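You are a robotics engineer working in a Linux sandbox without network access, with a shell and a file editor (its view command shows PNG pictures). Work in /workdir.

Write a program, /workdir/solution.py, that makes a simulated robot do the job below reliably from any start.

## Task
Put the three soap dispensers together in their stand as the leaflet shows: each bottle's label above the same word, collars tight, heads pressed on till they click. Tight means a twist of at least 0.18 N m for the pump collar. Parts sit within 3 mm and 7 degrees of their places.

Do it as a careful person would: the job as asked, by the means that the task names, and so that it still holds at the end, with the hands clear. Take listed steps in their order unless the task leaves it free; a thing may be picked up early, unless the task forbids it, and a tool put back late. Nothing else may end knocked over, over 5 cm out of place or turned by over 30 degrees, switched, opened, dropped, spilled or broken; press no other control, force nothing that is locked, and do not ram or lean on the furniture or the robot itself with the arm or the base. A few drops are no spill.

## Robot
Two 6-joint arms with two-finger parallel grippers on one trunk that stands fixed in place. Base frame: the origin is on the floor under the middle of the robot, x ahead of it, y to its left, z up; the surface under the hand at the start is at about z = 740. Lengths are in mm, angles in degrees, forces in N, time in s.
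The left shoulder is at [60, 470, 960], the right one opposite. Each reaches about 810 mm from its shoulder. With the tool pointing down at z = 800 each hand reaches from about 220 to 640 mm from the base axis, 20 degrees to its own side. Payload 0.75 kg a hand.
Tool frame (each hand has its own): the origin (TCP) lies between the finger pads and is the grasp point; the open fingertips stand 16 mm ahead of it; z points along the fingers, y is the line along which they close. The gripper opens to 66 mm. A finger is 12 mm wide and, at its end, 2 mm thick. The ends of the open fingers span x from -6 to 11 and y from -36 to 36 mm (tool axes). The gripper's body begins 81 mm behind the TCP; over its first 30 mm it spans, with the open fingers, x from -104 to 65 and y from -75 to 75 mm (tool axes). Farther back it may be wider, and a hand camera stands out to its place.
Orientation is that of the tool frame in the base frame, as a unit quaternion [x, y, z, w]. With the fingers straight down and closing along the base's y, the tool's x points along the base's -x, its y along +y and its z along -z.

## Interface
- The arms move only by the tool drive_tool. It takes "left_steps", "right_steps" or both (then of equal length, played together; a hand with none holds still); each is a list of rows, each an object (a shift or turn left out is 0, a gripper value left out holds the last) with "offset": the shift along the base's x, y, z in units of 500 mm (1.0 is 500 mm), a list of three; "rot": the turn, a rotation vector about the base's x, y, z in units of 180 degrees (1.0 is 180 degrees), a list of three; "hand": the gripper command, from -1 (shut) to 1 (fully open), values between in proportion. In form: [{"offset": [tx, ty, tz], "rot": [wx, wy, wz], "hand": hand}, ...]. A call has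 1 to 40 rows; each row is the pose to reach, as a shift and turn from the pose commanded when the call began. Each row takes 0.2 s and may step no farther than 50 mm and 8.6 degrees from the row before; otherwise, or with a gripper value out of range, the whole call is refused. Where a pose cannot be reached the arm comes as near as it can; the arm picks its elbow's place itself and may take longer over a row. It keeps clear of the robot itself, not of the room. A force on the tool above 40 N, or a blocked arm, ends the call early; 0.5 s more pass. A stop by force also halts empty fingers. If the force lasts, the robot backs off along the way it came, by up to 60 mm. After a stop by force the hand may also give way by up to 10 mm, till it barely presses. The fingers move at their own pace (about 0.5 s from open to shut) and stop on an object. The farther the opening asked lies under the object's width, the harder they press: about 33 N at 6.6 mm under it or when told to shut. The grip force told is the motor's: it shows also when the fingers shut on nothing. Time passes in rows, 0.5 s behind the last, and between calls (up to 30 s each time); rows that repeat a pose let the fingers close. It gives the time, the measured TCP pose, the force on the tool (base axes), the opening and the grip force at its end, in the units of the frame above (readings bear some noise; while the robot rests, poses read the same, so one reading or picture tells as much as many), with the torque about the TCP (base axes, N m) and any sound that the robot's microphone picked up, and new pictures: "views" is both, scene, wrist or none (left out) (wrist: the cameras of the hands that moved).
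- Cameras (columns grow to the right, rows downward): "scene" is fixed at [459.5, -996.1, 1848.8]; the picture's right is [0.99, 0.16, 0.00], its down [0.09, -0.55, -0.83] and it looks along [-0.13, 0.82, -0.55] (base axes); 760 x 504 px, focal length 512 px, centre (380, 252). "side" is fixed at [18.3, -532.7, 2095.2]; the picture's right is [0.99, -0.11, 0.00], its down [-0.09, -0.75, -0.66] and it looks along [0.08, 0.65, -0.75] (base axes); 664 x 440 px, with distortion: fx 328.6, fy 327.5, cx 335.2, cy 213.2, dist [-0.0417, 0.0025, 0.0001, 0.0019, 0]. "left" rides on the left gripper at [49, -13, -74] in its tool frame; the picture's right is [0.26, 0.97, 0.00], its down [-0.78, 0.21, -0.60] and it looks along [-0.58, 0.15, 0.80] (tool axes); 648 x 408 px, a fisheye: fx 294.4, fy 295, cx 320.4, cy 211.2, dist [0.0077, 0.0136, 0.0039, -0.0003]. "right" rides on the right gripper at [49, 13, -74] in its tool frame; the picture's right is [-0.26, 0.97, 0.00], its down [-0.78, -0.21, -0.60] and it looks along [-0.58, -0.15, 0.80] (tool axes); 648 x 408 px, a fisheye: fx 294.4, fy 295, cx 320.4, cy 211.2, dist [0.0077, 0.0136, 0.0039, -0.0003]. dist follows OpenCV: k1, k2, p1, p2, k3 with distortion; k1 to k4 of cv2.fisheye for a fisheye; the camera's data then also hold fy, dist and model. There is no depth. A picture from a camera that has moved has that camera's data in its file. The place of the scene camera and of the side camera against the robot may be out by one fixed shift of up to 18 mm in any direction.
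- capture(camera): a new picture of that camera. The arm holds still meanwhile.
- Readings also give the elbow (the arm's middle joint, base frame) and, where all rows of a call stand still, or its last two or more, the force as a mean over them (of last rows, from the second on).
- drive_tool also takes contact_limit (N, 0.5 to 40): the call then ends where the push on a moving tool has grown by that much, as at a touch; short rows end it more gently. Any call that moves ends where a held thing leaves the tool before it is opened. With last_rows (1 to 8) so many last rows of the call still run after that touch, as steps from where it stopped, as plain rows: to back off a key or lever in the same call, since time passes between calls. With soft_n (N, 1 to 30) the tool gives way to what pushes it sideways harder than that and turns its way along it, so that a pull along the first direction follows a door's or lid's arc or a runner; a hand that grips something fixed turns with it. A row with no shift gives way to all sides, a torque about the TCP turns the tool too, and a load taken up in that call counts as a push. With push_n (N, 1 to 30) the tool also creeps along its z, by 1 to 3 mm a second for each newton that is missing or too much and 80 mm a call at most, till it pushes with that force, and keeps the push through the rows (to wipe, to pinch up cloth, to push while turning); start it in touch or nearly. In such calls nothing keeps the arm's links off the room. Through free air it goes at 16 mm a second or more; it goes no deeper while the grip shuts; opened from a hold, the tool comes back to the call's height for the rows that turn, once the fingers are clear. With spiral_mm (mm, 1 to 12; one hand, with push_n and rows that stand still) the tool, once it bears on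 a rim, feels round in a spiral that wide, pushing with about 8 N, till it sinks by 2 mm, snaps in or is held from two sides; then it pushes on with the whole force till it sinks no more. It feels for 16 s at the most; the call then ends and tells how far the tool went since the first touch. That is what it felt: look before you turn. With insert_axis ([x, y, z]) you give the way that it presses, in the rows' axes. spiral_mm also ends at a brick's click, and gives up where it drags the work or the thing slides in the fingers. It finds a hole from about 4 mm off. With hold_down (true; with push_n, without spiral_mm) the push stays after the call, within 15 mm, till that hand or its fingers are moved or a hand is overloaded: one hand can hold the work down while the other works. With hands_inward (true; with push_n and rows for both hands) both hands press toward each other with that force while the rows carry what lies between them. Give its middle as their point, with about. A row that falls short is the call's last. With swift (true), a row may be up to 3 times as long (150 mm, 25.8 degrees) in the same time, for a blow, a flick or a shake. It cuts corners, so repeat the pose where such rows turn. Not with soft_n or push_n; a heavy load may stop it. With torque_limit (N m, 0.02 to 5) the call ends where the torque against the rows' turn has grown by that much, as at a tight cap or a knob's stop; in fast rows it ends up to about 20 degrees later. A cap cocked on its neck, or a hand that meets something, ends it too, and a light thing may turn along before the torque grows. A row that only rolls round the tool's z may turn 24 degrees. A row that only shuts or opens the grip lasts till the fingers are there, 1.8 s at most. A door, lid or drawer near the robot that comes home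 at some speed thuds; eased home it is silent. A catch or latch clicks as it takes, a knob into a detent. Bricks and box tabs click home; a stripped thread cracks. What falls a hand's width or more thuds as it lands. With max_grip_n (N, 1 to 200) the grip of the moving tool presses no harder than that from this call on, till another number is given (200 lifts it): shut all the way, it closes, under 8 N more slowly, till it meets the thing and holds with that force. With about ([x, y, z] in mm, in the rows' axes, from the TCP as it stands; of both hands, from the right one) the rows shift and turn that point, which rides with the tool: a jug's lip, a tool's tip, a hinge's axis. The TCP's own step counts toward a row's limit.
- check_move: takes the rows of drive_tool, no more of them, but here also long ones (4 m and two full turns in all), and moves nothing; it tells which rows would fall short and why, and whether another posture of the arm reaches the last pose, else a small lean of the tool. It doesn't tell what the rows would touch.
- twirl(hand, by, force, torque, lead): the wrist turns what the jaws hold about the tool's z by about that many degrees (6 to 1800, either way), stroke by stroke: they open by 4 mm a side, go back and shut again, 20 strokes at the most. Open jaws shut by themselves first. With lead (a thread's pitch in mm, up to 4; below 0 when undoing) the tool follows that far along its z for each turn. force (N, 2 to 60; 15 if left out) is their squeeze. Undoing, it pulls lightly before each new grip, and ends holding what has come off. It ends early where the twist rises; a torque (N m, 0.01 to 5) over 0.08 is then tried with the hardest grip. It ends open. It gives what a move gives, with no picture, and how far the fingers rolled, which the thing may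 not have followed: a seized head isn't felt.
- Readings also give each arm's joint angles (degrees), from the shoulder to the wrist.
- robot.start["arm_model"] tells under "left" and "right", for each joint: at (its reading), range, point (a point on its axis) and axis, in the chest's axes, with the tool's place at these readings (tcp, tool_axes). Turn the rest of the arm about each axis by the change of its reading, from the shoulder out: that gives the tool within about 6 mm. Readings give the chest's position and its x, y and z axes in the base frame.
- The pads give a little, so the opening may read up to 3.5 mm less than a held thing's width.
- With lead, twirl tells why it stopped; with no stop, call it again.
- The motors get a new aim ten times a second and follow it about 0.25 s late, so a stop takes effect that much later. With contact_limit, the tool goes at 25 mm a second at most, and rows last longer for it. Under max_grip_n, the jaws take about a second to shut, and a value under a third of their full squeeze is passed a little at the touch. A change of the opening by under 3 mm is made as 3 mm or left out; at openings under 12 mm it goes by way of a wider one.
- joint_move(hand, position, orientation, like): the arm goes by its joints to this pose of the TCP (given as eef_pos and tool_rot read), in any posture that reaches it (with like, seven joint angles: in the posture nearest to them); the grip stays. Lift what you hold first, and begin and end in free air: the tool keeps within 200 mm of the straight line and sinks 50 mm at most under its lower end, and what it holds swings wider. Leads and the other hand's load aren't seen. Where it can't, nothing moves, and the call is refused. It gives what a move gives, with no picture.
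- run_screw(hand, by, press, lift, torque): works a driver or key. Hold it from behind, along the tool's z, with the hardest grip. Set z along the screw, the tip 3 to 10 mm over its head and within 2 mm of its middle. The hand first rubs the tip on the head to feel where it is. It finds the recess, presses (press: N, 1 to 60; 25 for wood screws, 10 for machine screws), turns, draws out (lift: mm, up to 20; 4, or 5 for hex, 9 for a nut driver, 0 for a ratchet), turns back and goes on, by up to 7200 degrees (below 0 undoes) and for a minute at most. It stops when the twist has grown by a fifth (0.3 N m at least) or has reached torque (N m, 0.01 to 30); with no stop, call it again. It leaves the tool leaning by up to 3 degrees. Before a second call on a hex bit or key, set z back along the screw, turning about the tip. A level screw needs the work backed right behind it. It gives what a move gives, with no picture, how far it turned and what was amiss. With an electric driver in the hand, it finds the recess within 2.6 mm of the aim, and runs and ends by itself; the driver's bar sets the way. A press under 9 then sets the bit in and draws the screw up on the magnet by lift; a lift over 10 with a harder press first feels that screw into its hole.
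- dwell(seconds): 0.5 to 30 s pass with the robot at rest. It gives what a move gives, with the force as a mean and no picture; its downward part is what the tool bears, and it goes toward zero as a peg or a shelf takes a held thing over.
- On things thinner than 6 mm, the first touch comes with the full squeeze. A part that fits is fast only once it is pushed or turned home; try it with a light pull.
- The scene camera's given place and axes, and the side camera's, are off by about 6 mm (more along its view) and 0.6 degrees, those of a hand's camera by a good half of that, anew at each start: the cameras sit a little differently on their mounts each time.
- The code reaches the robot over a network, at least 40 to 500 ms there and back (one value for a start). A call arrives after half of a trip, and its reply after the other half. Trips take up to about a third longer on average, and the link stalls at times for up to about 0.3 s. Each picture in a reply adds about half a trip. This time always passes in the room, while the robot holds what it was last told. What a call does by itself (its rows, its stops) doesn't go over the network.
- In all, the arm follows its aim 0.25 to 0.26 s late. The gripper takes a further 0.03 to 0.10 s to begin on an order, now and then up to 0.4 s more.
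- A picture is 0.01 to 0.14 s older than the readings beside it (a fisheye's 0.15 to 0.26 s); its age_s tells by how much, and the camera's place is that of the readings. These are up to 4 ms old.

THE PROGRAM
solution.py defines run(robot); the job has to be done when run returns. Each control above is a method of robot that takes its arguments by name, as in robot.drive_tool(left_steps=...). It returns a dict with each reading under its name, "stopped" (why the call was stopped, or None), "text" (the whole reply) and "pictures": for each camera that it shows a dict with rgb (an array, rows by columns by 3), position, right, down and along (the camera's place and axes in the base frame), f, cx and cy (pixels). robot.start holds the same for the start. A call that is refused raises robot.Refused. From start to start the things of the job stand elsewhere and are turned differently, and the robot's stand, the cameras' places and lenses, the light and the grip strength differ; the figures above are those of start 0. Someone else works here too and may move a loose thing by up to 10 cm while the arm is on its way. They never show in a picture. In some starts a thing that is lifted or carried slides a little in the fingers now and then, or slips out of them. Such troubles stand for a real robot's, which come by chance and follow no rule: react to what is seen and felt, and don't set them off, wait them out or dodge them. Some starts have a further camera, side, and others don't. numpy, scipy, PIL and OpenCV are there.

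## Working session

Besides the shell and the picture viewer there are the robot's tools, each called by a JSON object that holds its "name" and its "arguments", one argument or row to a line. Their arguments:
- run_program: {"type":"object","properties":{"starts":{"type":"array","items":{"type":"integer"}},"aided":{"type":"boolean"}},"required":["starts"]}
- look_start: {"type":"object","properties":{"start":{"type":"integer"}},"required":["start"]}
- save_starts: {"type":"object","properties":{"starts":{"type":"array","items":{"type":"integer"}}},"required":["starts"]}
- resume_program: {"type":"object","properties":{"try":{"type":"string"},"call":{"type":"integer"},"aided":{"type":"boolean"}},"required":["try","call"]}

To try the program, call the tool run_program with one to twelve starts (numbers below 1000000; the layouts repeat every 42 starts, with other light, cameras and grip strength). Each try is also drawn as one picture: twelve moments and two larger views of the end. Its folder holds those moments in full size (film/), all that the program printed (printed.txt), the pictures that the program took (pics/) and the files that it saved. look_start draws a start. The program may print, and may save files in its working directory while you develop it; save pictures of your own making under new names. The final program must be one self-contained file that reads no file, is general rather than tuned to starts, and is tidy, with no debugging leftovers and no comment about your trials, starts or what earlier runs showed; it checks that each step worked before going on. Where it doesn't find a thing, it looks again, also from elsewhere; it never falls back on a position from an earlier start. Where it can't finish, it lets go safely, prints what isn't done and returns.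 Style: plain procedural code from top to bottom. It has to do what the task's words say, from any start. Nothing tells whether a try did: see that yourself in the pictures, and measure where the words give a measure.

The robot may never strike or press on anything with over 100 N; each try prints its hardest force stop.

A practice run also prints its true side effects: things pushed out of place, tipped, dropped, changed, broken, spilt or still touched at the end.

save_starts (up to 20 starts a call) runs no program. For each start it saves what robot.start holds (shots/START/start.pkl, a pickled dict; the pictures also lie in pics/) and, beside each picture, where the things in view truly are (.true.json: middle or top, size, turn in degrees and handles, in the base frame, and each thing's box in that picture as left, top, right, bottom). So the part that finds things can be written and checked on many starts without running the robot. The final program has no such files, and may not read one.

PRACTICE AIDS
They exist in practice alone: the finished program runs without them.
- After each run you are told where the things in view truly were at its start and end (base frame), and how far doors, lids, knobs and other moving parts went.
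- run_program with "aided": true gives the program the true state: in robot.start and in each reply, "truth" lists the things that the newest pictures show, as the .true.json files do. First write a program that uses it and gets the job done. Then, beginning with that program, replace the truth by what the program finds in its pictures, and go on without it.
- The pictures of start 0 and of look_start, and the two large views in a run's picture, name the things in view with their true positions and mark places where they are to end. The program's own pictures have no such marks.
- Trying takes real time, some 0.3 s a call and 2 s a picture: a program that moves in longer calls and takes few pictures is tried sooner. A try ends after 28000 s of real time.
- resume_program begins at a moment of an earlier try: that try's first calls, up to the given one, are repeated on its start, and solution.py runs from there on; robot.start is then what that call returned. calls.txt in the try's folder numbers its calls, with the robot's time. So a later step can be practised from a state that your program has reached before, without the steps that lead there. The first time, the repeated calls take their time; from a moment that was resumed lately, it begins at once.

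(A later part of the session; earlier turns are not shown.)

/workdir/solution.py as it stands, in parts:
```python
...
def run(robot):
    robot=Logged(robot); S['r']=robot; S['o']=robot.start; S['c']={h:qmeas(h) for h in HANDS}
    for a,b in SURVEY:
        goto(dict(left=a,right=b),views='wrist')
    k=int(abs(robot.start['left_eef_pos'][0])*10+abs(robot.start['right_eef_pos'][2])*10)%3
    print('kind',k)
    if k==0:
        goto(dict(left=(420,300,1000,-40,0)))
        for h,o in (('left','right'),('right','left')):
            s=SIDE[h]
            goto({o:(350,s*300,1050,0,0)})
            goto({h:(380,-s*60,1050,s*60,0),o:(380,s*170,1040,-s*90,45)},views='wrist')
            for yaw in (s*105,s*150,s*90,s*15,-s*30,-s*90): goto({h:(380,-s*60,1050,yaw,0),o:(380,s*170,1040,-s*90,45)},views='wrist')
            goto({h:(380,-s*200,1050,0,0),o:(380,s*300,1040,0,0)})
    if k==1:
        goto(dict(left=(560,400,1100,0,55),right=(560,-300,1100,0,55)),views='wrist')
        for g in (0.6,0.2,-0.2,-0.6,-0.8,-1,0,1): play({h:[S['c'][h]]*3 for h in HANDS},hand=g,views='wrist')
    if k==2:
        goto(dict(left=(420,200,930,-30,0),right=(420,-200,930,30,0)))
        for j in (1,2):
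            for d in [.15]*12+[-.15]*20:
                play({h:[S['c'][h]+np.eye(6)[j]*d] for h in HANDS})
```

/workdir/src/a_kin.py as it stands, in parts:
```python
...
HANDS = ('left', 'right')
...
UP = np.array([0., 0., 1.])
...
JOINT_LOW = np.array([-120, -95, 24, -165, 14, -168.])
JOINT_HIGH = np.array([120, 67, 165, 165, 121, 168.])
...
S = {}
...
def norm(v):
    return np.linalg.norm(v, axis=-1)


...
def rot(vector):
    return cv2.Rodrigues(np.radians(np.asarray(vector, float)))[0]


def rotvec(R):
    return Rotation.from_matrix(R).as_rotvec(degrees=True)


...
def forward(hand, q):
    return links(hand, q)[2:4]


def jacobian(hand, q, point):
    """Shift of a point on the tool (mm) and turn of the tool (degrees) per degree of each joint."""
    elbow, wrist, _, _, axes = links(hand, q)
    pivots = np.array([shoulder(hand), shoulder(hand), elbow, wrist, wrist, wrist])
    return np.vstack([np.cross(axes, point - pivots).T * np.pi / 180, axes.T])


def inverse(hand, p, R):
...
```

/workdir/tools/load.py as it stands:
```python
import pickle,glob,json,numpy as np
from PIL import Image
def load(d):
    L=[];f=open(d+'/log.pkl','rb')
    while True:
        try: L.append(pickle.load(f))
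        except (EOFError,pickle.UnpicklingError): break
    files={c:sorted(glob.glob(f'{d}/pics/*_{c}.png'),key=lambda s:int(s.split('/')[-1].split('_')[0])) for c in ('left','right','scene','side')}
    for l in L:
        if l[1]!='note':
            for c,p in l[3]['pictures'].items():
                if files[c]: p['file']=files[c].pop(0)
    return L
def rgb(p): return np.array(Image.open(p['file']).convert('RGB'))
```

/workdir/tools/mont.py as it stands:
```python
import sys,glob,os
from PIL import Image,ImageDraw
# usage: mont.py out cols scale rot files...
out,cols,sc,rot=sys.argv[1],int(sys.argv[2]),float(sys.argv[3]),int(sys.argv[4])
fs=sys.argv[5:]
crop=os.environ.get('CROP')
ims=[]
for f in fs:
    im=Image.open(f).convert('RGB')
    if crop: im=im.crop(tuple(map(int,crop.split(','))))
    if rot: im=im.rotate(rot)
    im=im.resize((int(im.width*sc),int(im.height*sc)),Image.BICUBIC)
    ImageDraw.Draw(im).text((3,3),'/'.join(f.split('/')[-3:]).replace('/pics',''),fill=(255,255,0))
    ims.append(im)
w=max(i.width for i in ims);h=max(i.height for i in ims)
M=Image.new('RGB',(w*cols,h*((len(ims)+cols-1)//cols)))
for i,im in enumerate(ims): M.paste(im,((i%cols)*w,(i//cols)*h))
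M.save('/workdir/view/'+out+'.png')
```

```bash
cd /workdir; cat > tools/h.py <<'E'
import sys,pickle,json,time,os,glob
os.environ['OPENBLAS_NUM_THREADS']='1'
exec(open('/workdir/src/a_kin.py').read()); exec(open('/workdir/tools/load.py').read())
np.set_printoptions(precision=2,suppress=True,linewidth=200)
E
cat > /tmp/st.py <<'E'
exec(open('/workdir/tools/h.py').read())
for s in (28,32):
  L=load(f'runs/008_start{s}')
  for h in ('left',):
    q0=None
    for l in L[10:]:
        o=l[3]; q=inverse(h,np.array(o[h+'_eef_pos']),Rotation.from_quat(o[h+'_tool_rot']).as_matrix())
        if q0 is None: q0=q;p0=np.array(o[h+'_eef_pos'])
        if s==28 or l[0]<43: print(l[0],o['clock'],(q-q0)[1:3],np.array(o[h+'_eef_pos'])-p0,o[h+'_ft_force'])
E
python /tmp/st.py
```

```text
10 30.6 [0. 0.] [0. 0. 0.] [-8.7, 5.6, -1.3]
11 31.4 [-0.01  0.06] [ 0.6  1.  -0.2] [-5.9, 3.7, 1.0]
12 32.2 [0.01 0.1 ] [ 0.6  1.  -0.6] [-3.6, 2.1, 1.2]
13 33.0 [0.15 0.  ] [ 1.   0.6 -1.2] [-2.4, 1.7, 2.6]
14 33.7 [0.21 0.08] [ 1.   0.5 -2. ] [-1.6, 1.5, 2.1]
15 34.5 [ 0.85 -0.  ] [ 0.3  1.3 -6.6] [-8.5, 6.6, -1.0]
16 35.3 [ 0.87 -0.06] [ 0.4  1.2 -6.5] [-7.2, 5.3, -0.4]
17 36.1 [ 0.89 -0.07] [ 0.5  1.2 -6.6] [-2.1, 1.2, 1.7]
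18 36.9 [ 0.96 -0.18] [ 0.9  0.5 -6.6] [-0.8, 0.5, 2.7]
19 37.7 [ 0.94 -0.11] [ 1.4  0.2 -6.8] [0.7, -0.7, 3.3]
20 38.5 [ 1.33 -0.06] [  0.3   1.2 -10.1] [-6.5, 5.1, -0.2]
21 39.3 [ 1.37 -0.07] [  0.7   0.9 -10.4] [-0.2, -0.1, 3.5]
22 40.1 [ 1.42 -0.11] [  1.    0.7 -10.6] [1.3, -0.8, 4.1]
23 40.9 [ 1.45 -0.11] [  1.    0.6 -10.8] [0.1, 0.2, 3.2]
24 41.7 [ 1.48 -0.11] [  1.    0.7 -11. ] [-4.7, 2.7, 1.8]
25 42.5 [ 1.49 -0.07] [  0.1   1.4 -11.3] [-8.2, 6.3, -1.6]
26 43.2 [ 1.49 -0.09] [  0.4   1.1 -11.2] [-5.8, 4.5, -0.4]
27 44.0 [ 1.43 -0.02] [  0.5   1.1 -11.1] [-4.7, 4.8, -1.1]
28 44.8 [ 1.47 -0.1 ] [  0.4   1.2 -11. ] [-3.1, 3.1, -1.4]
29 45.6 [ 1.44 -0.07] [  0.    1.5 -10.9] [-3.7, 2.2, -2.5]
30 46.4 [ 1.4 -0.1] [  0.9   0.7 -10.5] [6.2, -5.2, -1.1]
31 47.2 [ 1.4  -0.11] [  0.9   0.7 -10.4] [5.1, -4.5, -1.2]
32 48.0 [ 1.39 -0.12] [  0.6   0.9 -10.3] [0.7, -1.0, -3.4]
33 48.8 [ 1.37 -0.11] [  0.5   0.9 -10.2] [6.7, -4.8, -2.5]
34 49.6 [ 1.37 -0.15] [  0.6   0.9 -10. ] [6.6, -5.8, -2.5]
35 50.4 [ 1.38 -0.2 ] [ 0.7  1.1 -9.8] [5.0, -3.4, -3.4]
36 51.2 [ 1.38 -0.21] [ 0.7  1.1 -9.7] [3.2, -2.6, -5.1]
37 52.0 [ 0.92 -0.19] [ 1.1  0.3 -6.2] [9.7, -6.6, -3.1]
38 52.9 [ 0.88 -0.17] [ 1.1  0.3 -6. ] [2.5, -1.7, -3.8]
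39 53.6 [ 0.86 -0.21] [ 0.7  0.6 -5.7] [2.3, -1.8, -5.5]
40 54.4 [ 0.31 -0.19] [ 1.4 -0.2 -1.5] [10.9, -8.6, -1.2]
41 55.2 [ 0.31 -0.2 ] [ 1.7  0.2 -1.4] [7.4, -4.3, -2.8]
42 56.0 [ 0.15 -0.21] [ 1.4  0.6 -0.1] [6.3, -5.4, -4.6]
43 56.8 [ 0.14 -0.23] [1.4 0.6 0.1] [2.6, -3.1, -4.1]
44 57.6 [ 0.12 -0.25] [1.4 0.6 0.3] [10.5, -8.3, -1.3]
45 58.4 [ 0.06 -0.14] [1.7 1.  0.2] [7.5, -5.7, -0.9]
46 59.2 [ 0.11 -0.17] [1.5 1.3 0. ] [9.8, -6.4, -0.4]
47 60.0 [0.07 0.23] [ 0.5  1.8 -1.7] [10.9, -7.9, -0.9]
48 60.8 [0.03 0.29] [-0.4  2.4 -1.7] [4.3, -3.0, -2.2]
49 61.6 [-0.02  0.55] [-0.8  2.8 -2.6] [9.4, -6.6, 0.1]
50 62.3 [-0.04  1.05] [-2.5  4.1 -4.9] [10.9, -8.8, -1.2]
51 63.1 [-0.06  1.36] [-3.3  4.6 -6.3] [11.0, -8.4, -0.5]
52 63.9 [-0.05  1.35] [-4.4  5.4 -6.3] [2.5, -1.5, -4.0]
53 64.8 [-0.06  1.33] [-4.4  5.4 -6.1] [5.6, -4.4, -1.5]
54 65.6 [-0.09  1.44] [-4.9  5.8 -6.4] [9.8, -8.2, -0.5]
55 66.4 [-0.09  1.44] [-4.9  5.8 -6.4] [4.4, -2.3, -3.5]
56 67.2 [-0.17  1.52] [-4.9  5.8 -6.2] [-1.0, 0.7, -4.3]
57 68.0 [-0.19  1.51] [-4.8  5.7 -6. ] [0.6, 0.7, -4.6]
58 68.8 [-0.23  1.31] [-4.1  4.8 -4.7] [-2.3, 1.4, -3.7]
59 69.6 [-0.14  1.01] [-3.4  4.5 -3.9] [-1.4, 1.2, -3.5]
60 70.4 [-0.2   0.71] [-2.2  3.5 -2. ] [-3.4, 2.3, -4.5]
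61 71.4 [-0.21  0.61] [-1.7  3.1 -1.4] [-0.6, 0.2, -3.1]
62 72.2 [-0.2   0.58] [-1.6  3.1 -1.3] [-1.5, 1.7, -3.1]
63 73.0 [-0.18  0.49] [-1.5  2.9 -1. ] [0.1, -1.0, -3.2]
64 73.8 [-0.29  0.53] [-0.5  2.4 -0.4] [3.3, -2.2, -2.0]
65 74.6 [-0.28  0.48] [-0.6  2.1 -0.2] [0.2, 1.7, -4.8]
66 75.4 [-0.28  0.  ] [0.7 0.5 2.2] [-3.3, 2.9, -4.0]
67 76.2 [-0.25 -0.2 ] [ 1.5 -0.2  3. ] [3.9, -3.2, -0.9]
68 77.0 [-0.3  -0.29] [ 1.9 -0.3  3.8] [-1.2, 1.9, -4.3]
69 77.8 [-0.32 -0.52] [ 2.7 -0.9  5.1] [-3.3, 2.2, -4.3]
70 78.5 [-0.28 -0.66] [ 2.9 -1.2  5.5] [0.9, -0.6, -1.6]
71 79.3 [-0.31 -0.73] [ 3.5 -1.5  6.1] [-2.5, 1.2, -3.4]
72 80.1 [-0.29 -1.12] [ 4.4 -2.6  7.9] [-4.3, 2.2, -3.2]
73 80.9 [-0.37 -1.03] [ 4.8 -2.9  8.1] [0.4, -0.3, -1.6]
74 81.7 [-0.35 -1.09] [ 4.9 -3.   8.3] [-2.2, 1.8, -3.8]
10 35.5 [0. 0.] [0. 0. 0.] [-10.1, 6.7, -1.8]
11 36.5 [ 0.15 -0.12] [ 0.2 -0.2 -0.6] [-6.5, 5.5, -0.1]
12 37.5 [ 0.12 -0.07] [ 0.3 -0.4 -0.6] [-2.8, 2.3, 1.8]
13 38.6 [ 0.13 -0.06] [ 0.7 -0.7 -0.7] [-2.0, 1.5, 2.2]
14 39.6 [ 0.65 -0.03] [-0.2 -0.7 -4.9] [-7.7, 5.2, -1.6]
15 40.7 [ 0.7  -0.08] [-0.1 -0.7 -5.1] [-5.3, 4.1, 0.6]
16 41.7 [ 0.73 -0.01] [-0.3 -0.9 -5.6] [-3.3, 3.2, 2.3]
17 42.7 [ 0.92 -0.12] [ 0.1 -1.  -6.6] [-4.4, 2.0, 1.8]
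18 43.8 [ 1.01 -0.23] [ 0.4 -1.3 -6.7] [0.4, -1.4, 3.4]
19 44.9 [ 1.12 -0.  ] [ 0.  -1.1 -8.7] [-4.0, 3.0, 0.7]
20 46.0 [1.31 0.04] [ -0.9  -0.1 -10.4] [-3.1, 2.7, 3.3]
21 47.1 [1.53 0.12] [ -1.2  -0.1 -12.5] [-6.4, 3.8, 0.7]
22 48.1 [1.58 0.07] [ -1.   -0.2 -12.7] [-3.4, 2.3, 2.6]
23 49.2 [1.59 0.08] [ -1.   -0.2 -12.8] [-4.5, 2.5, 0.0]
24 50.2 [1.59 0.08] [ -1.   -0.2 -12.8] [-6.9, 4.6, -1.2]
25 51.4 [ 1.66 -0.03] [ -1.1  -0.1 -12.8] [-0.7, 0.6, 0.4]
26 52.5 [1.6  0.06] [ -0.9  -0.2 -12.8] [-0.5, 0.0, -1.1]
27 53.5 [1.6  0.05] [ -0.9  -0.2 -12.7] [-2.5, 1.0, -0.7]
28 54.6 [1.6 0. ] [ -1.1   0.  -12.5] [-4.6, 4.1, -4.2]
29 55.7 [ 1.64 -0.1 ] [ -0.8   0.2 -12.3] [-3.5, 2.6, -4.7]
30 56.7 [ 1.6  -0.08] [ -0.7  -0.3 -12.1] [5.3, -3.8, -1.5]
31 57.7 [ 1.59 -0.09] [ -0.7  -0.3 -12. ] [4.7, -4.5, -2.7]
32 58.7 [ 1.65 -0.2 ] [ -0.9  -0.3 -11.9] [0.4, -0.7, -5.2]
33 59.8 [ 1.61 -0.19] [ -0.6  -0.5 -11.6] [6.1, -4.8, -2.3]
34 60.8 [ 1.54 -0.12] [ -0.5  -0.5 -11.4] [2.8, -1.9, -4.5]
35 61.9 [ 1.52 -0.22] [ -0.2  -0.3 -10.8] [0.7, -0.6, -6.0]
36 62.9 [ 1.36 -0.25] [-0.4 -0.5 -9.4] [2.2, -1.5, -6.8]
37 64.0 [ 1.07 -0.34] [-0.3 -1.2 -6.6] [6.4, -4.8, -2.3]
38 65.1 [ 0.89 -0.34] [ 0.3 -0.8 -5.3] [5.4, -4.6, -4.4]
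39 66.2 [ 0.9  -0.41] [ 0.4 -0.9 -5. ] [5.9, -3.9, -2.9]
40 67.3 [ 0.51 -0.21] [ 0.2 -0.8 -2.9] [7.8, -5.5, -2.7]
41 68.3 [ 0.35 -0.28] [ 0.8 -0.9 -1.3] [8.4, -6.3, -2.3]
42 69.4 [ 0.33 -0.32] [ 0.8 -0.9 -1. ] [5.0, -4.6, -3.9]
```

```bash
cd /workdir; python tools/mont.py a 4 0.6 180 $(ls runs/006_start0/pics/0[0-9][0-9]_{left,right}.png | grep -v 000_)
```

```text
(no output)
```

View /workdir/view/a.png

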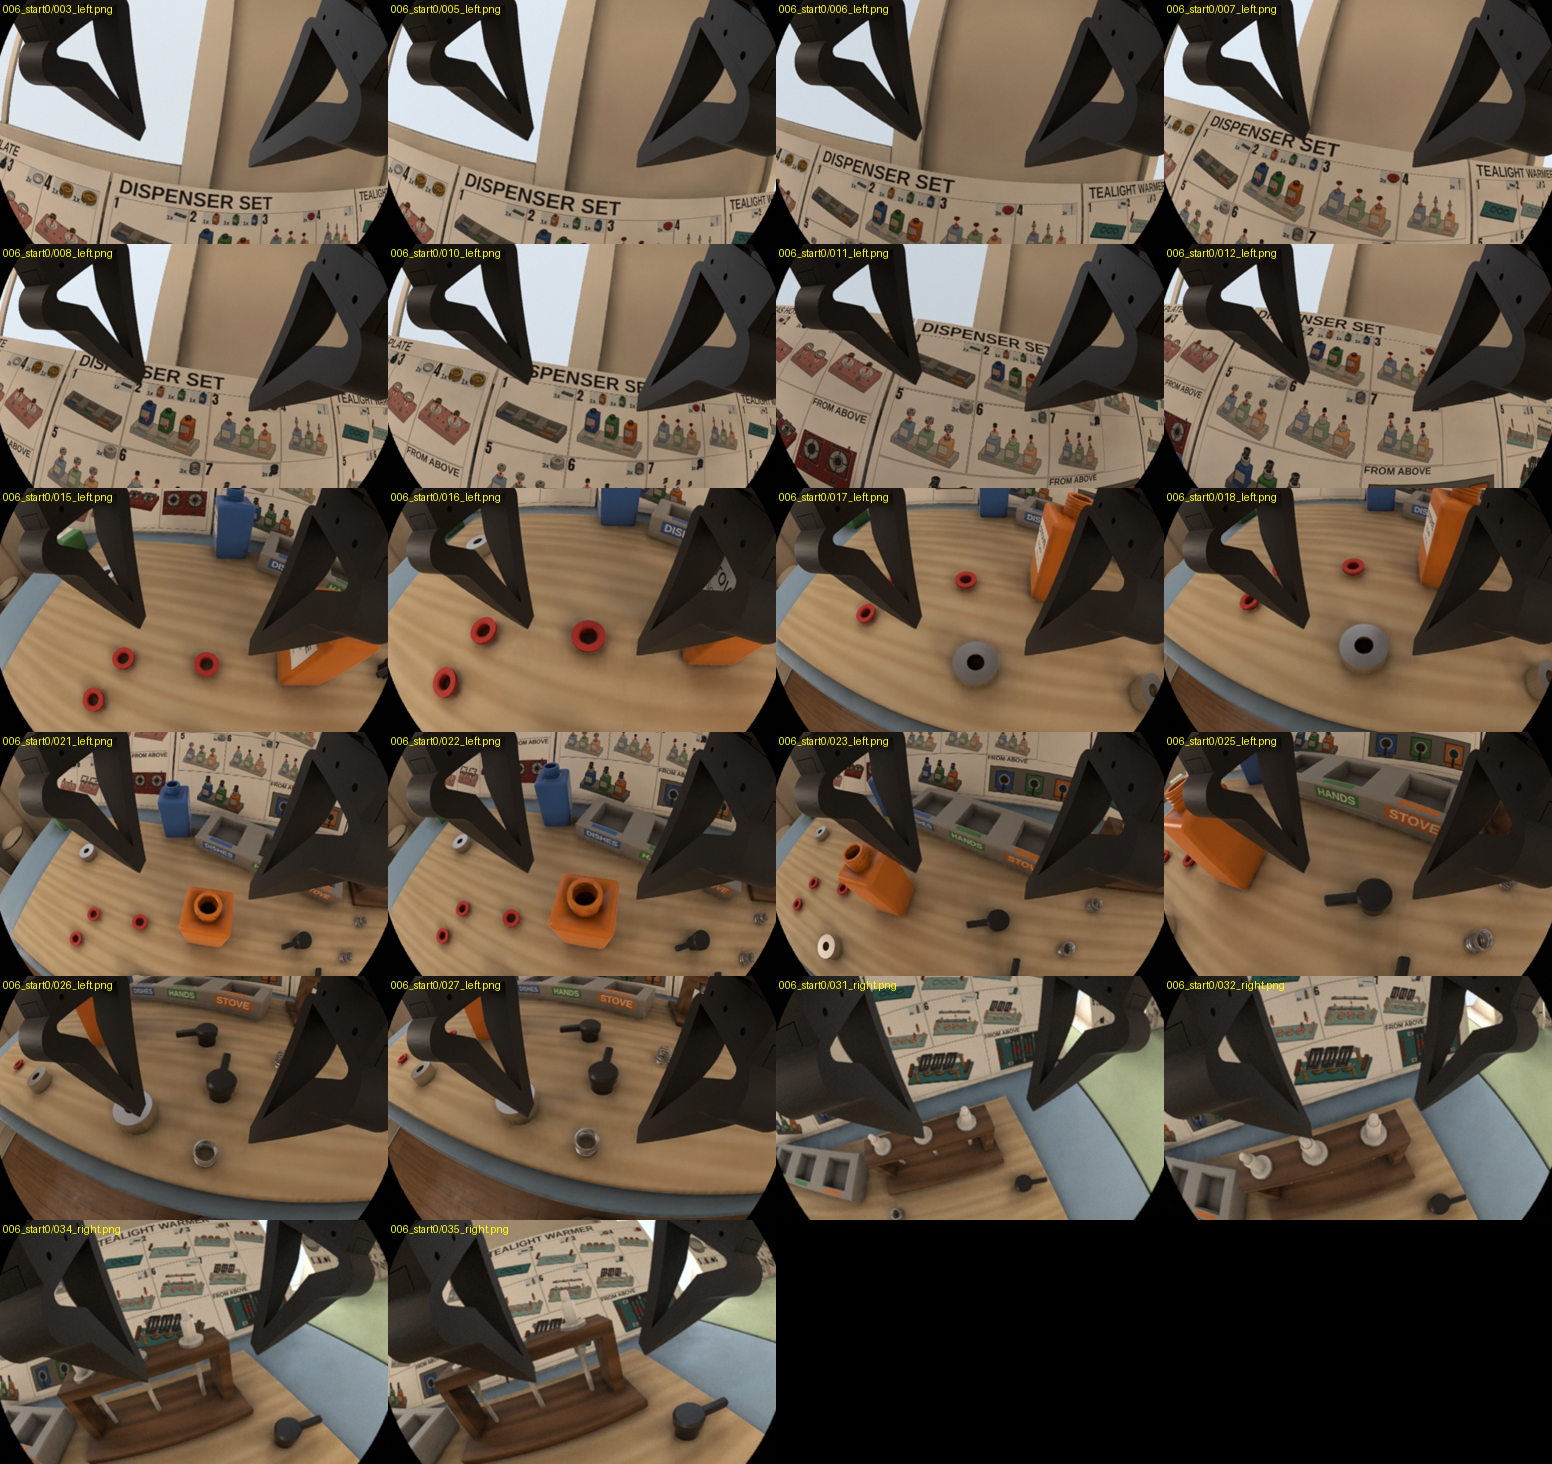

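```bash
cd /workdir; cat > /tmp/f.py <<'E'
exec(open('/workdir/tools/h.py').read())
L=load('runs/008_start1'); fs=[l[3]['pictures']['right']['file'] for l in L[12:19] if 'right' in l[3]['pictures']]
os.system('python tools/mont.py a 3 0.8 180 '+' '.join(fs[:6]))
L=load('runs/008_start0'); fs=[l[3]['pictures']['left']['file'] for l in L[10:16]]
for l in L[10:]: print(l[3]['left_opening'],l[3]['right_opening'],l[3]['left_grip_force'],l[3]['clock'])
fs=[l[3]['pictures']['left']['file'] for l in L[10:17] if l[0]!=15]
os.system('python tools/mont.py b 3 0.8 180 '+' '.join(fs[:6]))
E
python /tmp/f.py; python -c "
from PIL import Image
a=Image.open('/workdir/view/a.png');b=Image.open('/workdir/view/b.png');m=Image.new('RGB',(a.width,a.height+b.height));m.paste(a,(0,0));m.paste(b,(0,a.height));m.save('/workdir/view/a.png')"
```

```text
66.0 66.0 0.0 33.7
53.0 53.0 0.1 35.5
40.0 40.0 0.2 37.5
26.0 26.0 0.0 39.4
13.0 13.0 0.1 41.3
6.0 6.0 0.1 43.2
0.0 0.0 25.6 45.0
33.0 33.0 0.1 46.9
66.0 66.0 0.0 48.8
```

View /workdir/view/a.png

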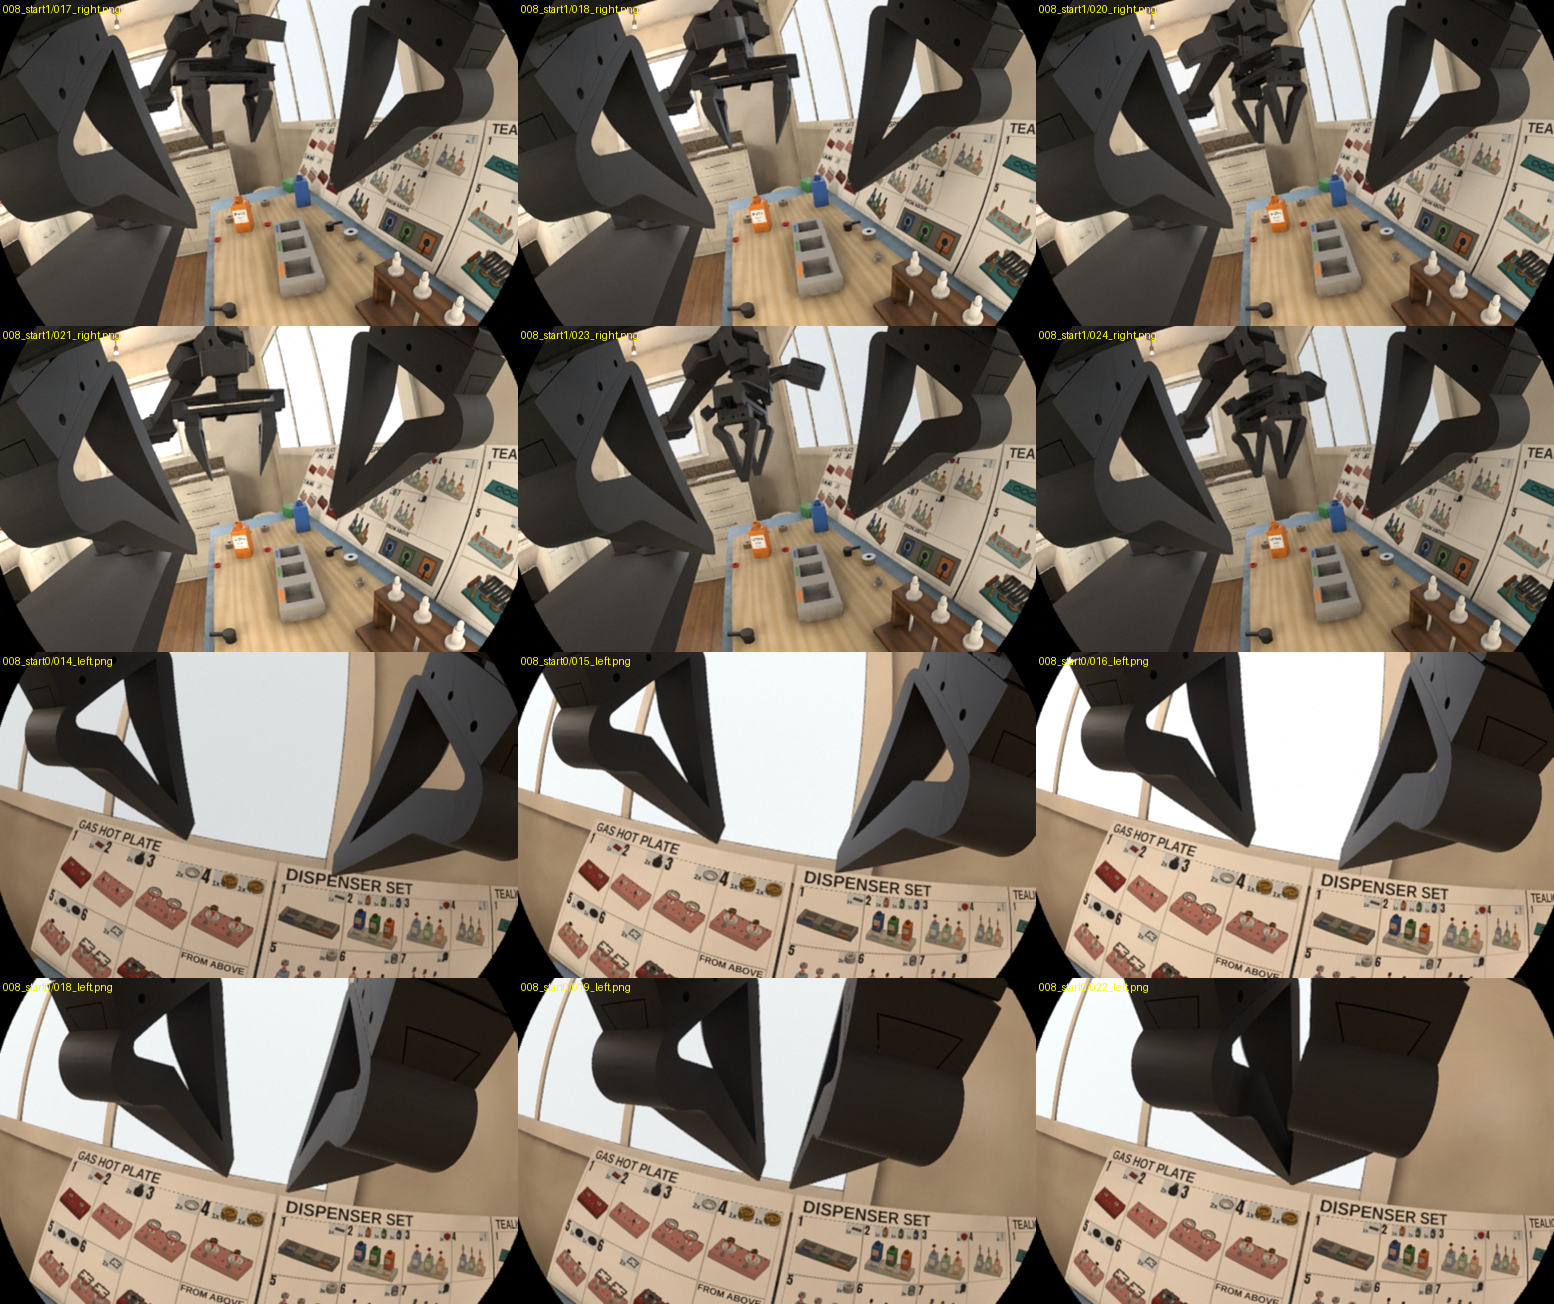

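```bash
cd /workdir; cat > /tmp/st.py <<'E'
exec(open('/workdir/tools/h.py').read())
D=[]
for d in sorted(glob.glob('runs/008_start*')):
  L=load(d)
  for h in HANDS:
    o=L[0][3]; p=np.array(o[h+'_eef_pos']); R=Rotation.from_quat(o[h+'_tool_rot']).as_matrix(); cprev=inverse(h,p,R); rows=[]
    for l in L[1:]:
        o=l[3]; st=l[2].get(h+'_steps')
        if st: p=p+500*np.array(st[-1]['offset']); R=rot(180*np.array(st[-1]['rot']))@R
        pm=np.array(o[h+'_eef_pos']); q=inverse(h,pm,Rotation.from_quat(o[h+'_tool_rot']).as_matrix()); c=inverse(h,p,R)
        J=jacobian(h,q,pm); tau=(J[:3].T@o[h+'_ft_force'])*180/np.pi/1000+J[3:].T@o[h+'_wrist_torque']
        rows.append(np.r_[c-q,tau,c-cprev,q,l[0]]); cprev=c
    rows=np.array(rows); D.append(rows)
    if h=='left':
        im=L[0][3]['pictures'][h]; o=L[0][3]; Rt=Rotation.from_quat(o[h+'_tool_rot']).as_matrix()
        print(d[-7:],Rt.T@(np.array(im['position'])-o[h+'_eef_pos']),Rt.T@im['along'],o['chest position'])
for j in range(6):
    u=np.concatenate([r[:,j]-r[:,j].mean() for r in D]); t=np.concatenate([r[:,6+j]-r[:,6+j].mean() for r in D])
    print(j,'K',np.polyfit(u,t,1)[0],1/np.polyfit(t,u,1)[0],np.corrcoef(u,t)[0,1])
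    A=np.vstack(D); A=A[A[:,-1]<10]
    for sg in (1,-1):
        for lo,hi in ((1,5),(5,15),(15,200)):
            m=(sg*A[:,12+j]>lo)&(sg*A[:,12+j]<hi)
            if m.sum()>3: print('   ',sg,lo,m.sum(),'u %.2f+-%.2f'%(A[m,j].mean(),A[m,j].std()),'tau %.2f+-%.2f'%(A[m,6+j].mean(),A[m,6+j].std()),end='')
        print()
E
python /tmp/st.py
```

```text
_start0 [ 49.21 -13.11 -73.97] [-0.58  0.15  0.8 ] [-0.2, -0.2, 960.0]
_start1 [ 49.42 -12.76 -74.04] [-0.58  0.15  0.8 ] [-0.1, -0.0, 960.1]
start17 [ 48.14 -13.05 -74.32] [-0.58  0.15  0.8 ] [-0.1, 0.0, 960.1]
start18 [ 49.02 -12.75 -74.14] [-0.57  0.15  0.8 ] [0.1, -0.1, 959.9]
start21 [ 49.34 -13.4  -74.12] [-0.58  0.15  0.8 ] [0.0, -0.0, 960.1]
start28 [ 48.62 -12.5  -74.18] [-0.58  0.15  0.8 ] [-0.1, 0.0, 959.9]
_start3 [ 48.81 -13.46 -74.11] [-0.58  0.15  0.8 ] [0.1, -0.0, 960.1]
start32 [ 48.37 -12.45 -74.21] [-0.58  0.15  0.8 ] [0.2, 0.0, 960.0]
start36 [ 49.37 -12.45 -74.03] [-0.58  0.15  0.8 ] [0.0, 0.0, 960.1]
start37 [ 48.12 -13.3  -74.28] [-0.58  0.15  0.8 ] [-0.0, 0.1, 959.8]
_start4 [ 48.57 -12.25 -74.1 ] [-0.58  0.15  0.8 ] [-0.0, 0.1, 959.9]
_start5 [ 48.17 -13.56 -74.11] [-0.58  0.15  0.8 ] [0.1, 0.2, 960.1]
0 K 0.12458527048153753 14.88540719020773 0.09148565253033715
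    1 5 50 u 0.32+-0.24 tau -0.03+-0.35    1 15 39 u 0.01+-0.38 tau -0.24+-0.33
    -1 1 30 u -0.10+-0.24 tau 0.28+-0.55    -1 5 33 u 0.41+-0.35 tau 0.08+-0.22    -1 15 51 u 0.38+-0.24 tau 0.02+-0.25
1 K -0.13557210686041232 -8.044890191623288 -0.12981507014130875
    1 5 51 u 0.28+-0.46 tau 0.68+-0.60    1 15 36 u 0.24+-0.67 tau 1.01+-0.57
    -1 1 12 u -2.02+-0.28 tau -0.22+-0.47    -1 5 34 u -0.96+-0.35 tau -0.03+-0.31    -1 15 53 u -0.23+-0.30 tau 0.03+-0.23
2 K -0.18605655481931233 -14.70337946833798 -0.11248999684296224
    1 5 41 u 0.82+-0.67 tau -2.62+-1.65    1 15 75 u 0.45+-0.42 tau -2.99+-0.58
    -1 5 36 u -0.12+-0.72 tau 3.04+-0.90    -1 15 48 u -0.36+-0.99 tau 3.50+-0.71
3 K -0.007365557825689157 -7.480828932211145 -0.031378195165905724
    1 1 24 u -0.99+-0.18 tau -0.00+-0.09    1 5 24 u -0.92+-0.19 tau -0.12+-0.11    1 15 12 u -1.84+-0.58 tau 0.09+-0.05
    -1 1 48 u -0.34+-0.58 tau 0.07+-0.10    -1 5 12 u -1.11+-0.09 tau 0.12+-0.09    -1 15 24 u 0.29+-0.31 tau 0.03+-0.23
4 K -0.12245825391514438 -24.723358643110025 -0.07037854708794071
    1 1 12 u -0.79+-0.34 tau 1.25+-0.16    1 5 60 u -0.98+-1.00 tau 0.47+-2.65    1 15 12 u 0.18+-0.33 tau 2.30+-0.29
    -1 1 17 u -0.41+-0.30 tau 0.90+-1.66    -1 5 45 u -0.85+-0.48 tau -1.24+-1.25    -1 15 69 u -0.46+-0.58 tau -0.68+-1.76
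5 K -0.0007245822495852818 -4.348489202093555 -0.012908466361713571
    1 5 15 u 0.08+-0.24 tau -0.02+-0.02    1 15 72 u 0.43+-0.49 tau 0.00+-0.03
    -1 5 7 u -0.10+-0.30 tau 0.01+-0.02    -1 15 120 u 0.50+-0.66 tau 0.00+-0.04
```

```bash
cd /workdir; cat > src/b_motion.py <<'E'


# ---------------------------------------------------------------- moving the arms

SLACK = np.array([.13, .6, .33, .17, .2, .15])
TIP = np.array([3., 0., 16.])


def take(reply):
    """Keep a reply's readings and hand pictures."""
    S['reply'] = reply
    for hand in HANDS:
        R = Rotation.from_quat(reply[hand + '_tool_rot']).as_matrix()
        q = inverse(hand, np.array(reply[hand + '_eef_pos']), R)
        if q is not None:
            S['q'][hand] = q
        if hand in reply.get('pictures', {}):
            keep_view(hand, reply['pictures'][hand])
    return reply


def pose(hand):
    return forward(hand, S['q'][hand] + S['offset'][hand])


def place_of(hand, point=TIP):
    p, R = pose(hand)
    return p + R @ point


def opening(hand):
    return S['reply'][hand + '_opening']


def joints_for(hand, p, R, point=TIP, margin=0.):
    """Joint readings that bring a point of the tool to p, or None where the arm can't."""
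    q = inverse(hand, p - R @ point, R)
    if q is None:
        return None
    q = q - S['offset'][hand]
    return q if np.all((q > JOINT_LOW + margin) & (q < JOINT_HIGH - margin)) else None


def drive(paths, gap=None, bearing=False, **options):
    """Play joint paths, leading each joint by its dead band. Bearing: the tool ends against something."""
    count = max(len(path) for path in paths.values())
    aims, ways = {}, {}
    for hand, path in paths.items():
        last, slack = S['q'][hand], S['slack'][hand].copy()
        p0, R0 = forward(hand, last + slack)
        way, run, rows = np.zeros(6), np.zeros(6), []
        for i in range(count):
            q = path[min(i, len(path) - 1)]
            step = q - last
            moved = abs(step) > 1e-3
            run = np.where(step * way < 0, 0, run) + abs(step)
            way = np.where(moved, np.sign(step), way)
            slack = np.where(moved, slack + np.clip(SLACK * way - slack, -12 * abs(step), 12 * abs(step)), slack)
            p, R = forward(hand, q + slack)
            rows.append({'offset': ((p - p0) / 500).tolist(), 'rot': (rotvec(R @ R0.T) / 180).tolist()})
            if gap is not None:
                rows[-1]['hand'] = float(np.clip(gap / 33 - 1, -1, 1))
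            last = q
        options[hand + '_steps'] = rows
        aims[hand], ways[hand] = last + slack, way * (run > 1.5)
    reply = take(S['robot'].drive_tool(**options))
    for hand, way in ways.items():
        slack = aims[hand] - S['q'][hand]
        if reply['stopped'] or 'push_n' in options:
            slack = SLACK * way
        elif not bearing:
            slack = np.clip(slack, SLACK * np.where(way > 0, .3, -1.2), SLACK * np.where(way < 0, -.3, 1.2))
        S['slack'][hand] = slack
    return reply


def paced(hand, joints_at, speed):
    """Rows along a way (share 0 to 1) that start and end gently and keep within a row's limits."""
    for count in range(1, 39):
        share = np.arange(count + 1) / count
        share = share - .75 * np.sin(2 * np.pi * share) / (2 * np.pi)
        path = [joints_at(s) for s in share]
        if any(q is None for q in path):
            return None
        frames = [forward(hand, q) for q in path]
        if all(norm(a[0] - b[0]) < speed and norm(rotvec(a[1] @ b[1].T)) < 7 for a, b in zip(frames, frames[1:])):
            return path[1:]
    return []


def swing_path(hand, goal, speed):
    """By the joints, but with the fingertips never under the lower end."""
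    start = S['q'][hand]
    heights = [forward(hand, q)[0][2] for q in (start, goal)]

    def joints_at(share):
        q = start + share * (goal - start)
        p, R = forward(hand, q)
        level = inverse(hand, p + UP * max(0, np.interp(share, [0, 1], heights) - p[2]), R)
        return q if level is None else level
    return paced(hand, joints_at, speed)


def swing(goals, speed=38, **options):
    paths = {hand: swing_path(hand, q, speed) for hand, q in goals.items()}
    if not all(paths.values()):
        swing({hand: (S['q'][hand] + q) / 2 for hand, q in goals.items()}, speed)
        return swing(goals, speed, **options)
    return drive({hand: path + path[-1:] for hand, path in paths.items()}, **options)


def line_path(hand, p, R, point, speed):
    p0, R0 = place_of(hand, point), pose(hand)[1]
    turn = rotvec(R @ R0.T)
    return paced(hand, lambda s: joints_for(hand, p0 + s * (p - p0), rot(s * turn) @ R0, point, -6), speed)


def slide(hand, p, R, point=TIP, speed=25, **options):
    """A point of the tool goes straight to p."""
    path = line_path(hand, p, R, point, speed)
    if not path:
        raise Trouble('the %s arm has no straight way there' % hand)
    return drive({hand: path + path[-1:]}, **options)


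def settle(hand, p, R, point=TIP, across=.7, along=1.5, tries=5):
    """Small corrections. The shoulder sticks and jumps, so the other joints make them where they can."""
    for _ in range(tries):
        here, now = place_of(hand, point), pose(hand)[1]
        miss, turn = p - here, rotvec(R @ now.T)
        if norm(miss[:2]) < across and abs(miss[2]) < along and norm(turn) < 1.8:
            return True
        weight = np.array([2 / across, 2 / across, 2 / along, 1, 1, 1])
        J = jacobian(hand, S['q'][hand] + S['offset'][hand], here) * weight[:, None]
        wanted, best = np.r_[miss, turn] * weight, None
        for held, cost in (([], 4.), ([1], 1.), ([1, 2], 0.)):
            free = J.copy()
            free[:, held] = 0
            step = np.linalg.solve(free.T @ free + .05 * np.eye(6), free.T @ wanted)
            cost += norm(free @ step - wanted) ** 2
            if best is None or cost < best[0]:
                best = cost, step
        drive({hand: [S['q'][hand] + best[1]] * 2})
    return norm((p - place_of(hand, point))[:2]) < across


def set_gap(hand, gap, **options):
    return drive({hand: [S['q'][hand]] * 2}, gap=gap, bearing=True, **options)
E
cat > src/c_camera.py <<'E'


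# ---------------------------------------------------------------- hand cameras and their calibration

def to_pixels(view, rays):
    """Fisheye projection of points in the camera's axes."""
    radius = np.hypot(rays[..., 0], rays[..., 1]) + 1e-9
    angle = np.arctan2(radius, rays[..., 2])
    k, a2 = view['dist'], angle * angle
    scale = angle * (1 + a2 * (k[0] + a2 * (k[1] + a2 * (k[2] + a2 * k[3])))) / radius
    return rays[..., :2] * scale[..., None] * view['focal'] + view['centre']


def to_rays(view, pixels):
    xy = (pixels - view['centre']) / view['focal']
    bent = norm(xy) + 1e-9
    angle, k = bent, view['dist']
    for _ in range(6):
        a2 = angle * angle
        angle = bent / (1 + a2 * (k[0] + a2 * (k[1] + a2 * (k[2] + a2 * k[3]))))
    return np.concatenate([xy * (np.sin(angle) / bent)[..., None], np.cos(angle)[..., None]], -1)


def project(view, points):
    return to_pixels(view, (points - view['eye']) @ view['axes'])


def aim_view(view):
    """Where the camera truly stood, by the present calibration."""
    hand = view['hand']
    p, R = view['tool'] = forward(hand, view['q'] + S['offset'][hand])
    place, axes = S['mount'][hand]
    view['eye'] = p + R @ (place + S['shift'][hand])
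    view['axes'] = R @ rot(S['lean'][hand]) @ axes


def keep_view(hand, picture):
    axes = Rotation.from_matrix(np.array([picture['right'], picture['down'], picture['along']]).T).as_matrix()
    position = np.array(picture['position'], float)
    if hand not in S['mount']:
        p, R = forward(hand, S['q'][hand])
        S['mount'][hand] = R.T @ (position - p), R.T @ axes
    R = axes @ S['mount'][hand][1].T
    q = inverse(hand, position - R @ S['mount'][hand][0], R)
    view = {'hand': hand, 'rgb': np.ascontiguousarray(picture['rgb'], np.uint8), 'gap': opening(hand),
            'q': S['q'][hand] if q is None else q, 'dist': picture['dist'],
            'focal': np.array([picture['f'], picture['fy']]), 'centre': np.array([picture['cx'], picture['cy']])}
    aim_view(view)
    S['view'][hand] = view


def matched_rays(views):
    """Rays to features that two pictures share."""
    sift = cv2.SIFT_create(nfeatures=1200, contrastThreshold=.015, enable_precise_upscale=True)
    rays, marks, found = [], [], []
    for view in views:
        keys, mark = sift.detectAndCompute(cv2.cvtColor(view['rgb'], cv2.COLOR_RGB2GRAY), 255 * clear_mask(view, 7))
        rays.append(to_rays(view, np.array([key.pt for key in keys]).reshape(-1, 2)))
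        marks.append(np.sqrt(mark / mark.sum(1, keepdims=True)) if len(keys) > 10 else None)
    for i in range(len(views)):
        for j in range(i):
            if marks[i] is None or marks[j] is None:
                continue
            likeness = marks[i] @ marks[j].T
            own, best = np.arange(len(likeness)), likeness.argmax(1)
            first, mutual = likeness[own, best], likeness.argmax(0)[best] == own
            likeness[own, best] = 0
            good = mutual & (1 - first < .55 * (1 - likeness.max(1)))
            if good.sum() >= 10:
                found.append((np.full(good.sum(), i), np.full(good.sum(), j), rays[i][good], rays[j][best[good]]))
    return [np.concatenate(column) for column in zip(*found)]


def calibrate(views, matches):
    """Joint offsets and camera mounts that make the shared rays meet."""
    first, second, rays_a, rays_b = matches
    prior = np.tile([.6, .6, .6, 2.5, 2.5, 2.5, 2.5, 2.5, 2.5, .4, .4, .4], 2) ** -2.
    x = np.zeros(24)
    for width in (20, 15, 10, 6, 4, 3, 2, 1.5, 1, 1, .7, .7, .7, None):
        for k, hand in enumerate(HANDS):
            S['offset'][hand], S['shift'][hand], S['lean'][hand] = np.split(x[12 * k:12 * k + 12], [6, 9])
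        effect = np.zeros((len(views), 6, 24))
        for view, J in zip(views, effect):
            aim_view(view)
            hand, k = view['hand'], 12 * HANDS.index(view['hand'])
            J[:, k:k + 6] = jacobian(hand, view['q'] + S['offset'][hand], view['eye'])
            J[:3, k + 6:k + 9] = J[3:, k + 9:k + 12] = view['tool'][1]
        eyes, axes = np.array([v['eye'] for v in views]), np.array([v['axes'] for v in views])
        a, b = np.einsum('nij,nj->ni', axes[first], rays_a), np.einsum('nij,nj->ni', axes[second], rays_b)
        base, normal = eyes[second] - eyes[first], np.cross(a, b)
        scale = 294 / np.sqrt(norm(np.cross(base, a)) ** 2 + norm(np.cross(base, b)) ** 2 + 400)
        miss = (normal * base).sum(1) * scale
        if width is None:
            return np.mean(abs(miss) < 1)
        turn_a, turn_b = np.radians(np.cross(a, np.cross(b, base))), np.radians(np.cross(b, np.cross(base, a)))
        G = (np.einsum('nk,nkm->nm', np.hstack([-normal, turn_a]), effect[first]) +
             np.einsum('nk,nkm->nm', np.hstack([normal, turn_b]), effect[second])) * scale[:, None]
        weight = .25 / (1 + (miss / width) ** 2) ** 2
        x = x - np.linalg.solve(G.T @ (G * weight[:, None]) + np.diag(prior), G.T @ (weight * miss) + prior * x)
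E
cat > tools/h.py <<'E'
import sys,pickle,json,time,os,glob
os.environ['OPENBLAS_NUM_THREADS']='1'
for _f in sorted(glob.glob('/workdir/src/*.py')): exec(compile(open(_f).read(),_f,'exec'))
exec(open('/workdir/tools/load.py').read())
np.set_printoptions(precision=2,suppress=True,linewidth=200)
def reset():
    S.clear(); S.update({k:{} for k in ('q','mount','view')})
    for k,n in (('offset',6),('slack',6),('shift',3),('lean',3)): S[k]={h:np.zeros(n) for h in HANDS}
def replay(d,upto=10**9,frm=0):
    reset(); V=[]; L=load(d)
    for l in L:
        if l[1]=='note' or l[0]>upto: continue
        o=l[3]
        if 'left_eef_pos' not in o: continue
        for c,p in o['pictures'].items():
            if c in HANDS: p['rgb']=rgb(p)
        take(o)
        for h in HANDS:
            if h in o['pictures']: v=S['view'][h]; v['n']=l[0]; v['file']=o['pictures'][h]['file']; V.append(v)
    return L,V
def truths(L):
    T={}
    for l in L:
        if l[1]!='note':
            for t in l[3].get('truth') or []: T.setdefault((t['name'],tuple(t['centre'])),t)
    return list(T.values())
def show(ims,cols,name='a',sc=1.,r=True):
    ims=[cv2.resize(np.ascontiguousarray(i[::-1,::-1] if r else i),None,fx=sc,fy=sc,interpolation=cv2.INTER_CUBIC) if sc!=1 else (i[::-1,::-1] if r else i) for i in ims]
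    ims=[np.dstack([i]*3) if i.ndim==2 else i for i in ims]
    h=max(i.shape[0] for i in ims);w=max(i.shape[1] for i in ims);M=np.zeros((h*-(-len(ims)//cols),w*cols,3),np.uint8)
    for k,i in enumerate(ims): M[k//cols*h:k//cols*h+i.shape[0],k%cols*w:k%cols*w+i.shape[1]]=np.clip(i,0,255)
    Image.fromarray(M).save(f'/workdir/view/{name}.png')
E
cat > /tmp/c.py <<'E'
exec(open('/workdir/tools/h.py').read())
def clear_mask(view,m):
    return 1-cv2.dilate(MK[view['hand']],np.ones((2*m+1,2*m+1),np.uint8))
out={}
for d in sorted(glob.glob('runs/008_start*')):
    L,V=replay(d); Vs=[v for v in V if v['n']<10]
    MK={h:(np.percentile([v['rgb'].max(2) for v in Vs if v['hand']==h],70,axis=0)<105).astype(np.uint8) for h in HANDS}
    t=time.time(); M=matched_rays(Vs); t1=time.time(); f=calibrate(Vs,M)
    print(d[-7:],len(M[0]),'%.2f %.1fs %.1fs'%(f,t1-t,time.time()-t1),*[np.r_[S['offset'][h],S['shift'][h],S['lean'][h]].round(1) for h in HANDS])
    out[d]={k:S[k] for k in ('offset','shift','lean','mount')}
pickle.dump(out,open('/workdir/tools/cal008.pkl','wb'))
E
python /tmp/c.py
```

```text
_start0 9317 0.62 4.5s 0.3s [-0.4  0.2  0.3 -2.   0.8 -0.6 -0.   0.2 -0.3  0.1  0.   0. ] [ 0.2  0.7 -0.3  2.3 -3.   3.5  2.   4.6 -3.5  0.4 -0.5  0. ]
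_start1 8664 0.61 4.5s 0.3s [-1.4 -0.  -0.1  3.5  1.  -2.8  1.2  0.4  1.1  0.2 -0.3  0.1] [ 0.1 -0.1  0.2  0.4 -1.3 -0.2 -0.1  1.5 -6.2 -0.2 -0.1 -0. ]
start17 7850 0.60 4.0s 0.2s [-0.5  0.3 -0.5  0.7  0.9 -2.   0.1 -0.4  3.1  0.5 -0.2  0.1] [ 0.2  0.1 -0.5  0.4 -1.   3.2  1.1  2.9 -1.4  0.5 -0.1  0. ]
start18 8340 0.61 3.6s 0.2s [-0.2  0.   0.3  0.5  0.7  2.4  1.7 -0.8 -2.3 -0.2 -0.1 -0.1] [-0.3  0.3 -0.2  1.2  0.6 -1.6 -2.7 -2.5 -0.3  0.3  0.3 -0. ]
start21 8409 0.61 3.5s 0.2s [-1.5 -0.2  0.3  2.4  1.9 -0.4  1.2 -3.1 -1.4  0.1  0.   0.1] [-0.  -0.1  0.1  2.3 -1.7  0.6 -0.2  0.5 -0.8 -0.2  0.2  0. ]
start28 8567 0.61 3.9s 0.2s [-0.3 -0.   0.3 -0.6  0.3 -0.4  3.8  2.6 -3.8  0.1 -0.5 -0.1] [ 0.7  0.2 -0.1 -0.7 -2.1  1.3  6.2 -0.3 -3.4  0.   0.1  0.1]
_start3 9677 0.61 5.0s 0.4s [ 1.1  0.5 -0.3 -1.9 -1.7  1.7 -1.   1.5 -2.8  0.  -0.1 -0.1] [-0.8  0.5 -0.5  0.8  1.7  0.2 -2.7  1.6 -2.   0.1 -0.1 -0. ]
start32 7342 0.60 5.3s 0.2s [-0.8  0.1 -0.3  3.6 -0.6 -4.2  2.6  4.2 -3.2 -0.7 -0.1  0. ] [-0.6  0.  -0.1  0.1  0.9 -0.6  3.3  3.3 -5.1  0.  -0.1 -0.1]
start36 8991 0.64 4.1s 0.2s [ 1.3  0.4  0.  -2.5  0.2 -0.8  2.6 -0.  -4.5 -0.3 -0.1  0. ] [ 2.1  0.8 -0.6 -6.8  2.7  0.6 -4.6  1.3  2.3 -0.1  0.2 -0. ]
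start37 7877 0.60 3.1s 0.2s [ 0.3  0.2  0.  -1.2 -1.4 -0.4 -1.9  6.2 -0.3 -0.1 -0.  -0.1] [-1.   0.   0.1  2.4 -1.4 -2.6 -3.2  3.3 -0.3  0.2  0.2 -0.2]
_start4 8040 0.60 3.6s 0.2s [-1.6 -0.3 -0.5  7.  -1.5  1.2 -1.1 -3.4  0.3 -0.2 -0.1  0. ] [-0.8  0.1 -0.5 -0.   2.2 -2.2  4.3 -4.  -1.7 -0.2 -0.   0.1]
_start5 8616 0.57 4.4s 0.2s [ 0.4  0.1  0.  -0.5 -1.5 -0.8 -3.9 -1.   3.7  0.  -0.2  0.1] [-0.3  0.1  0.2 -0.5 -0.6  1.9 -4.4 -0.3  2.8  0.1 -0.1  0. ]
```

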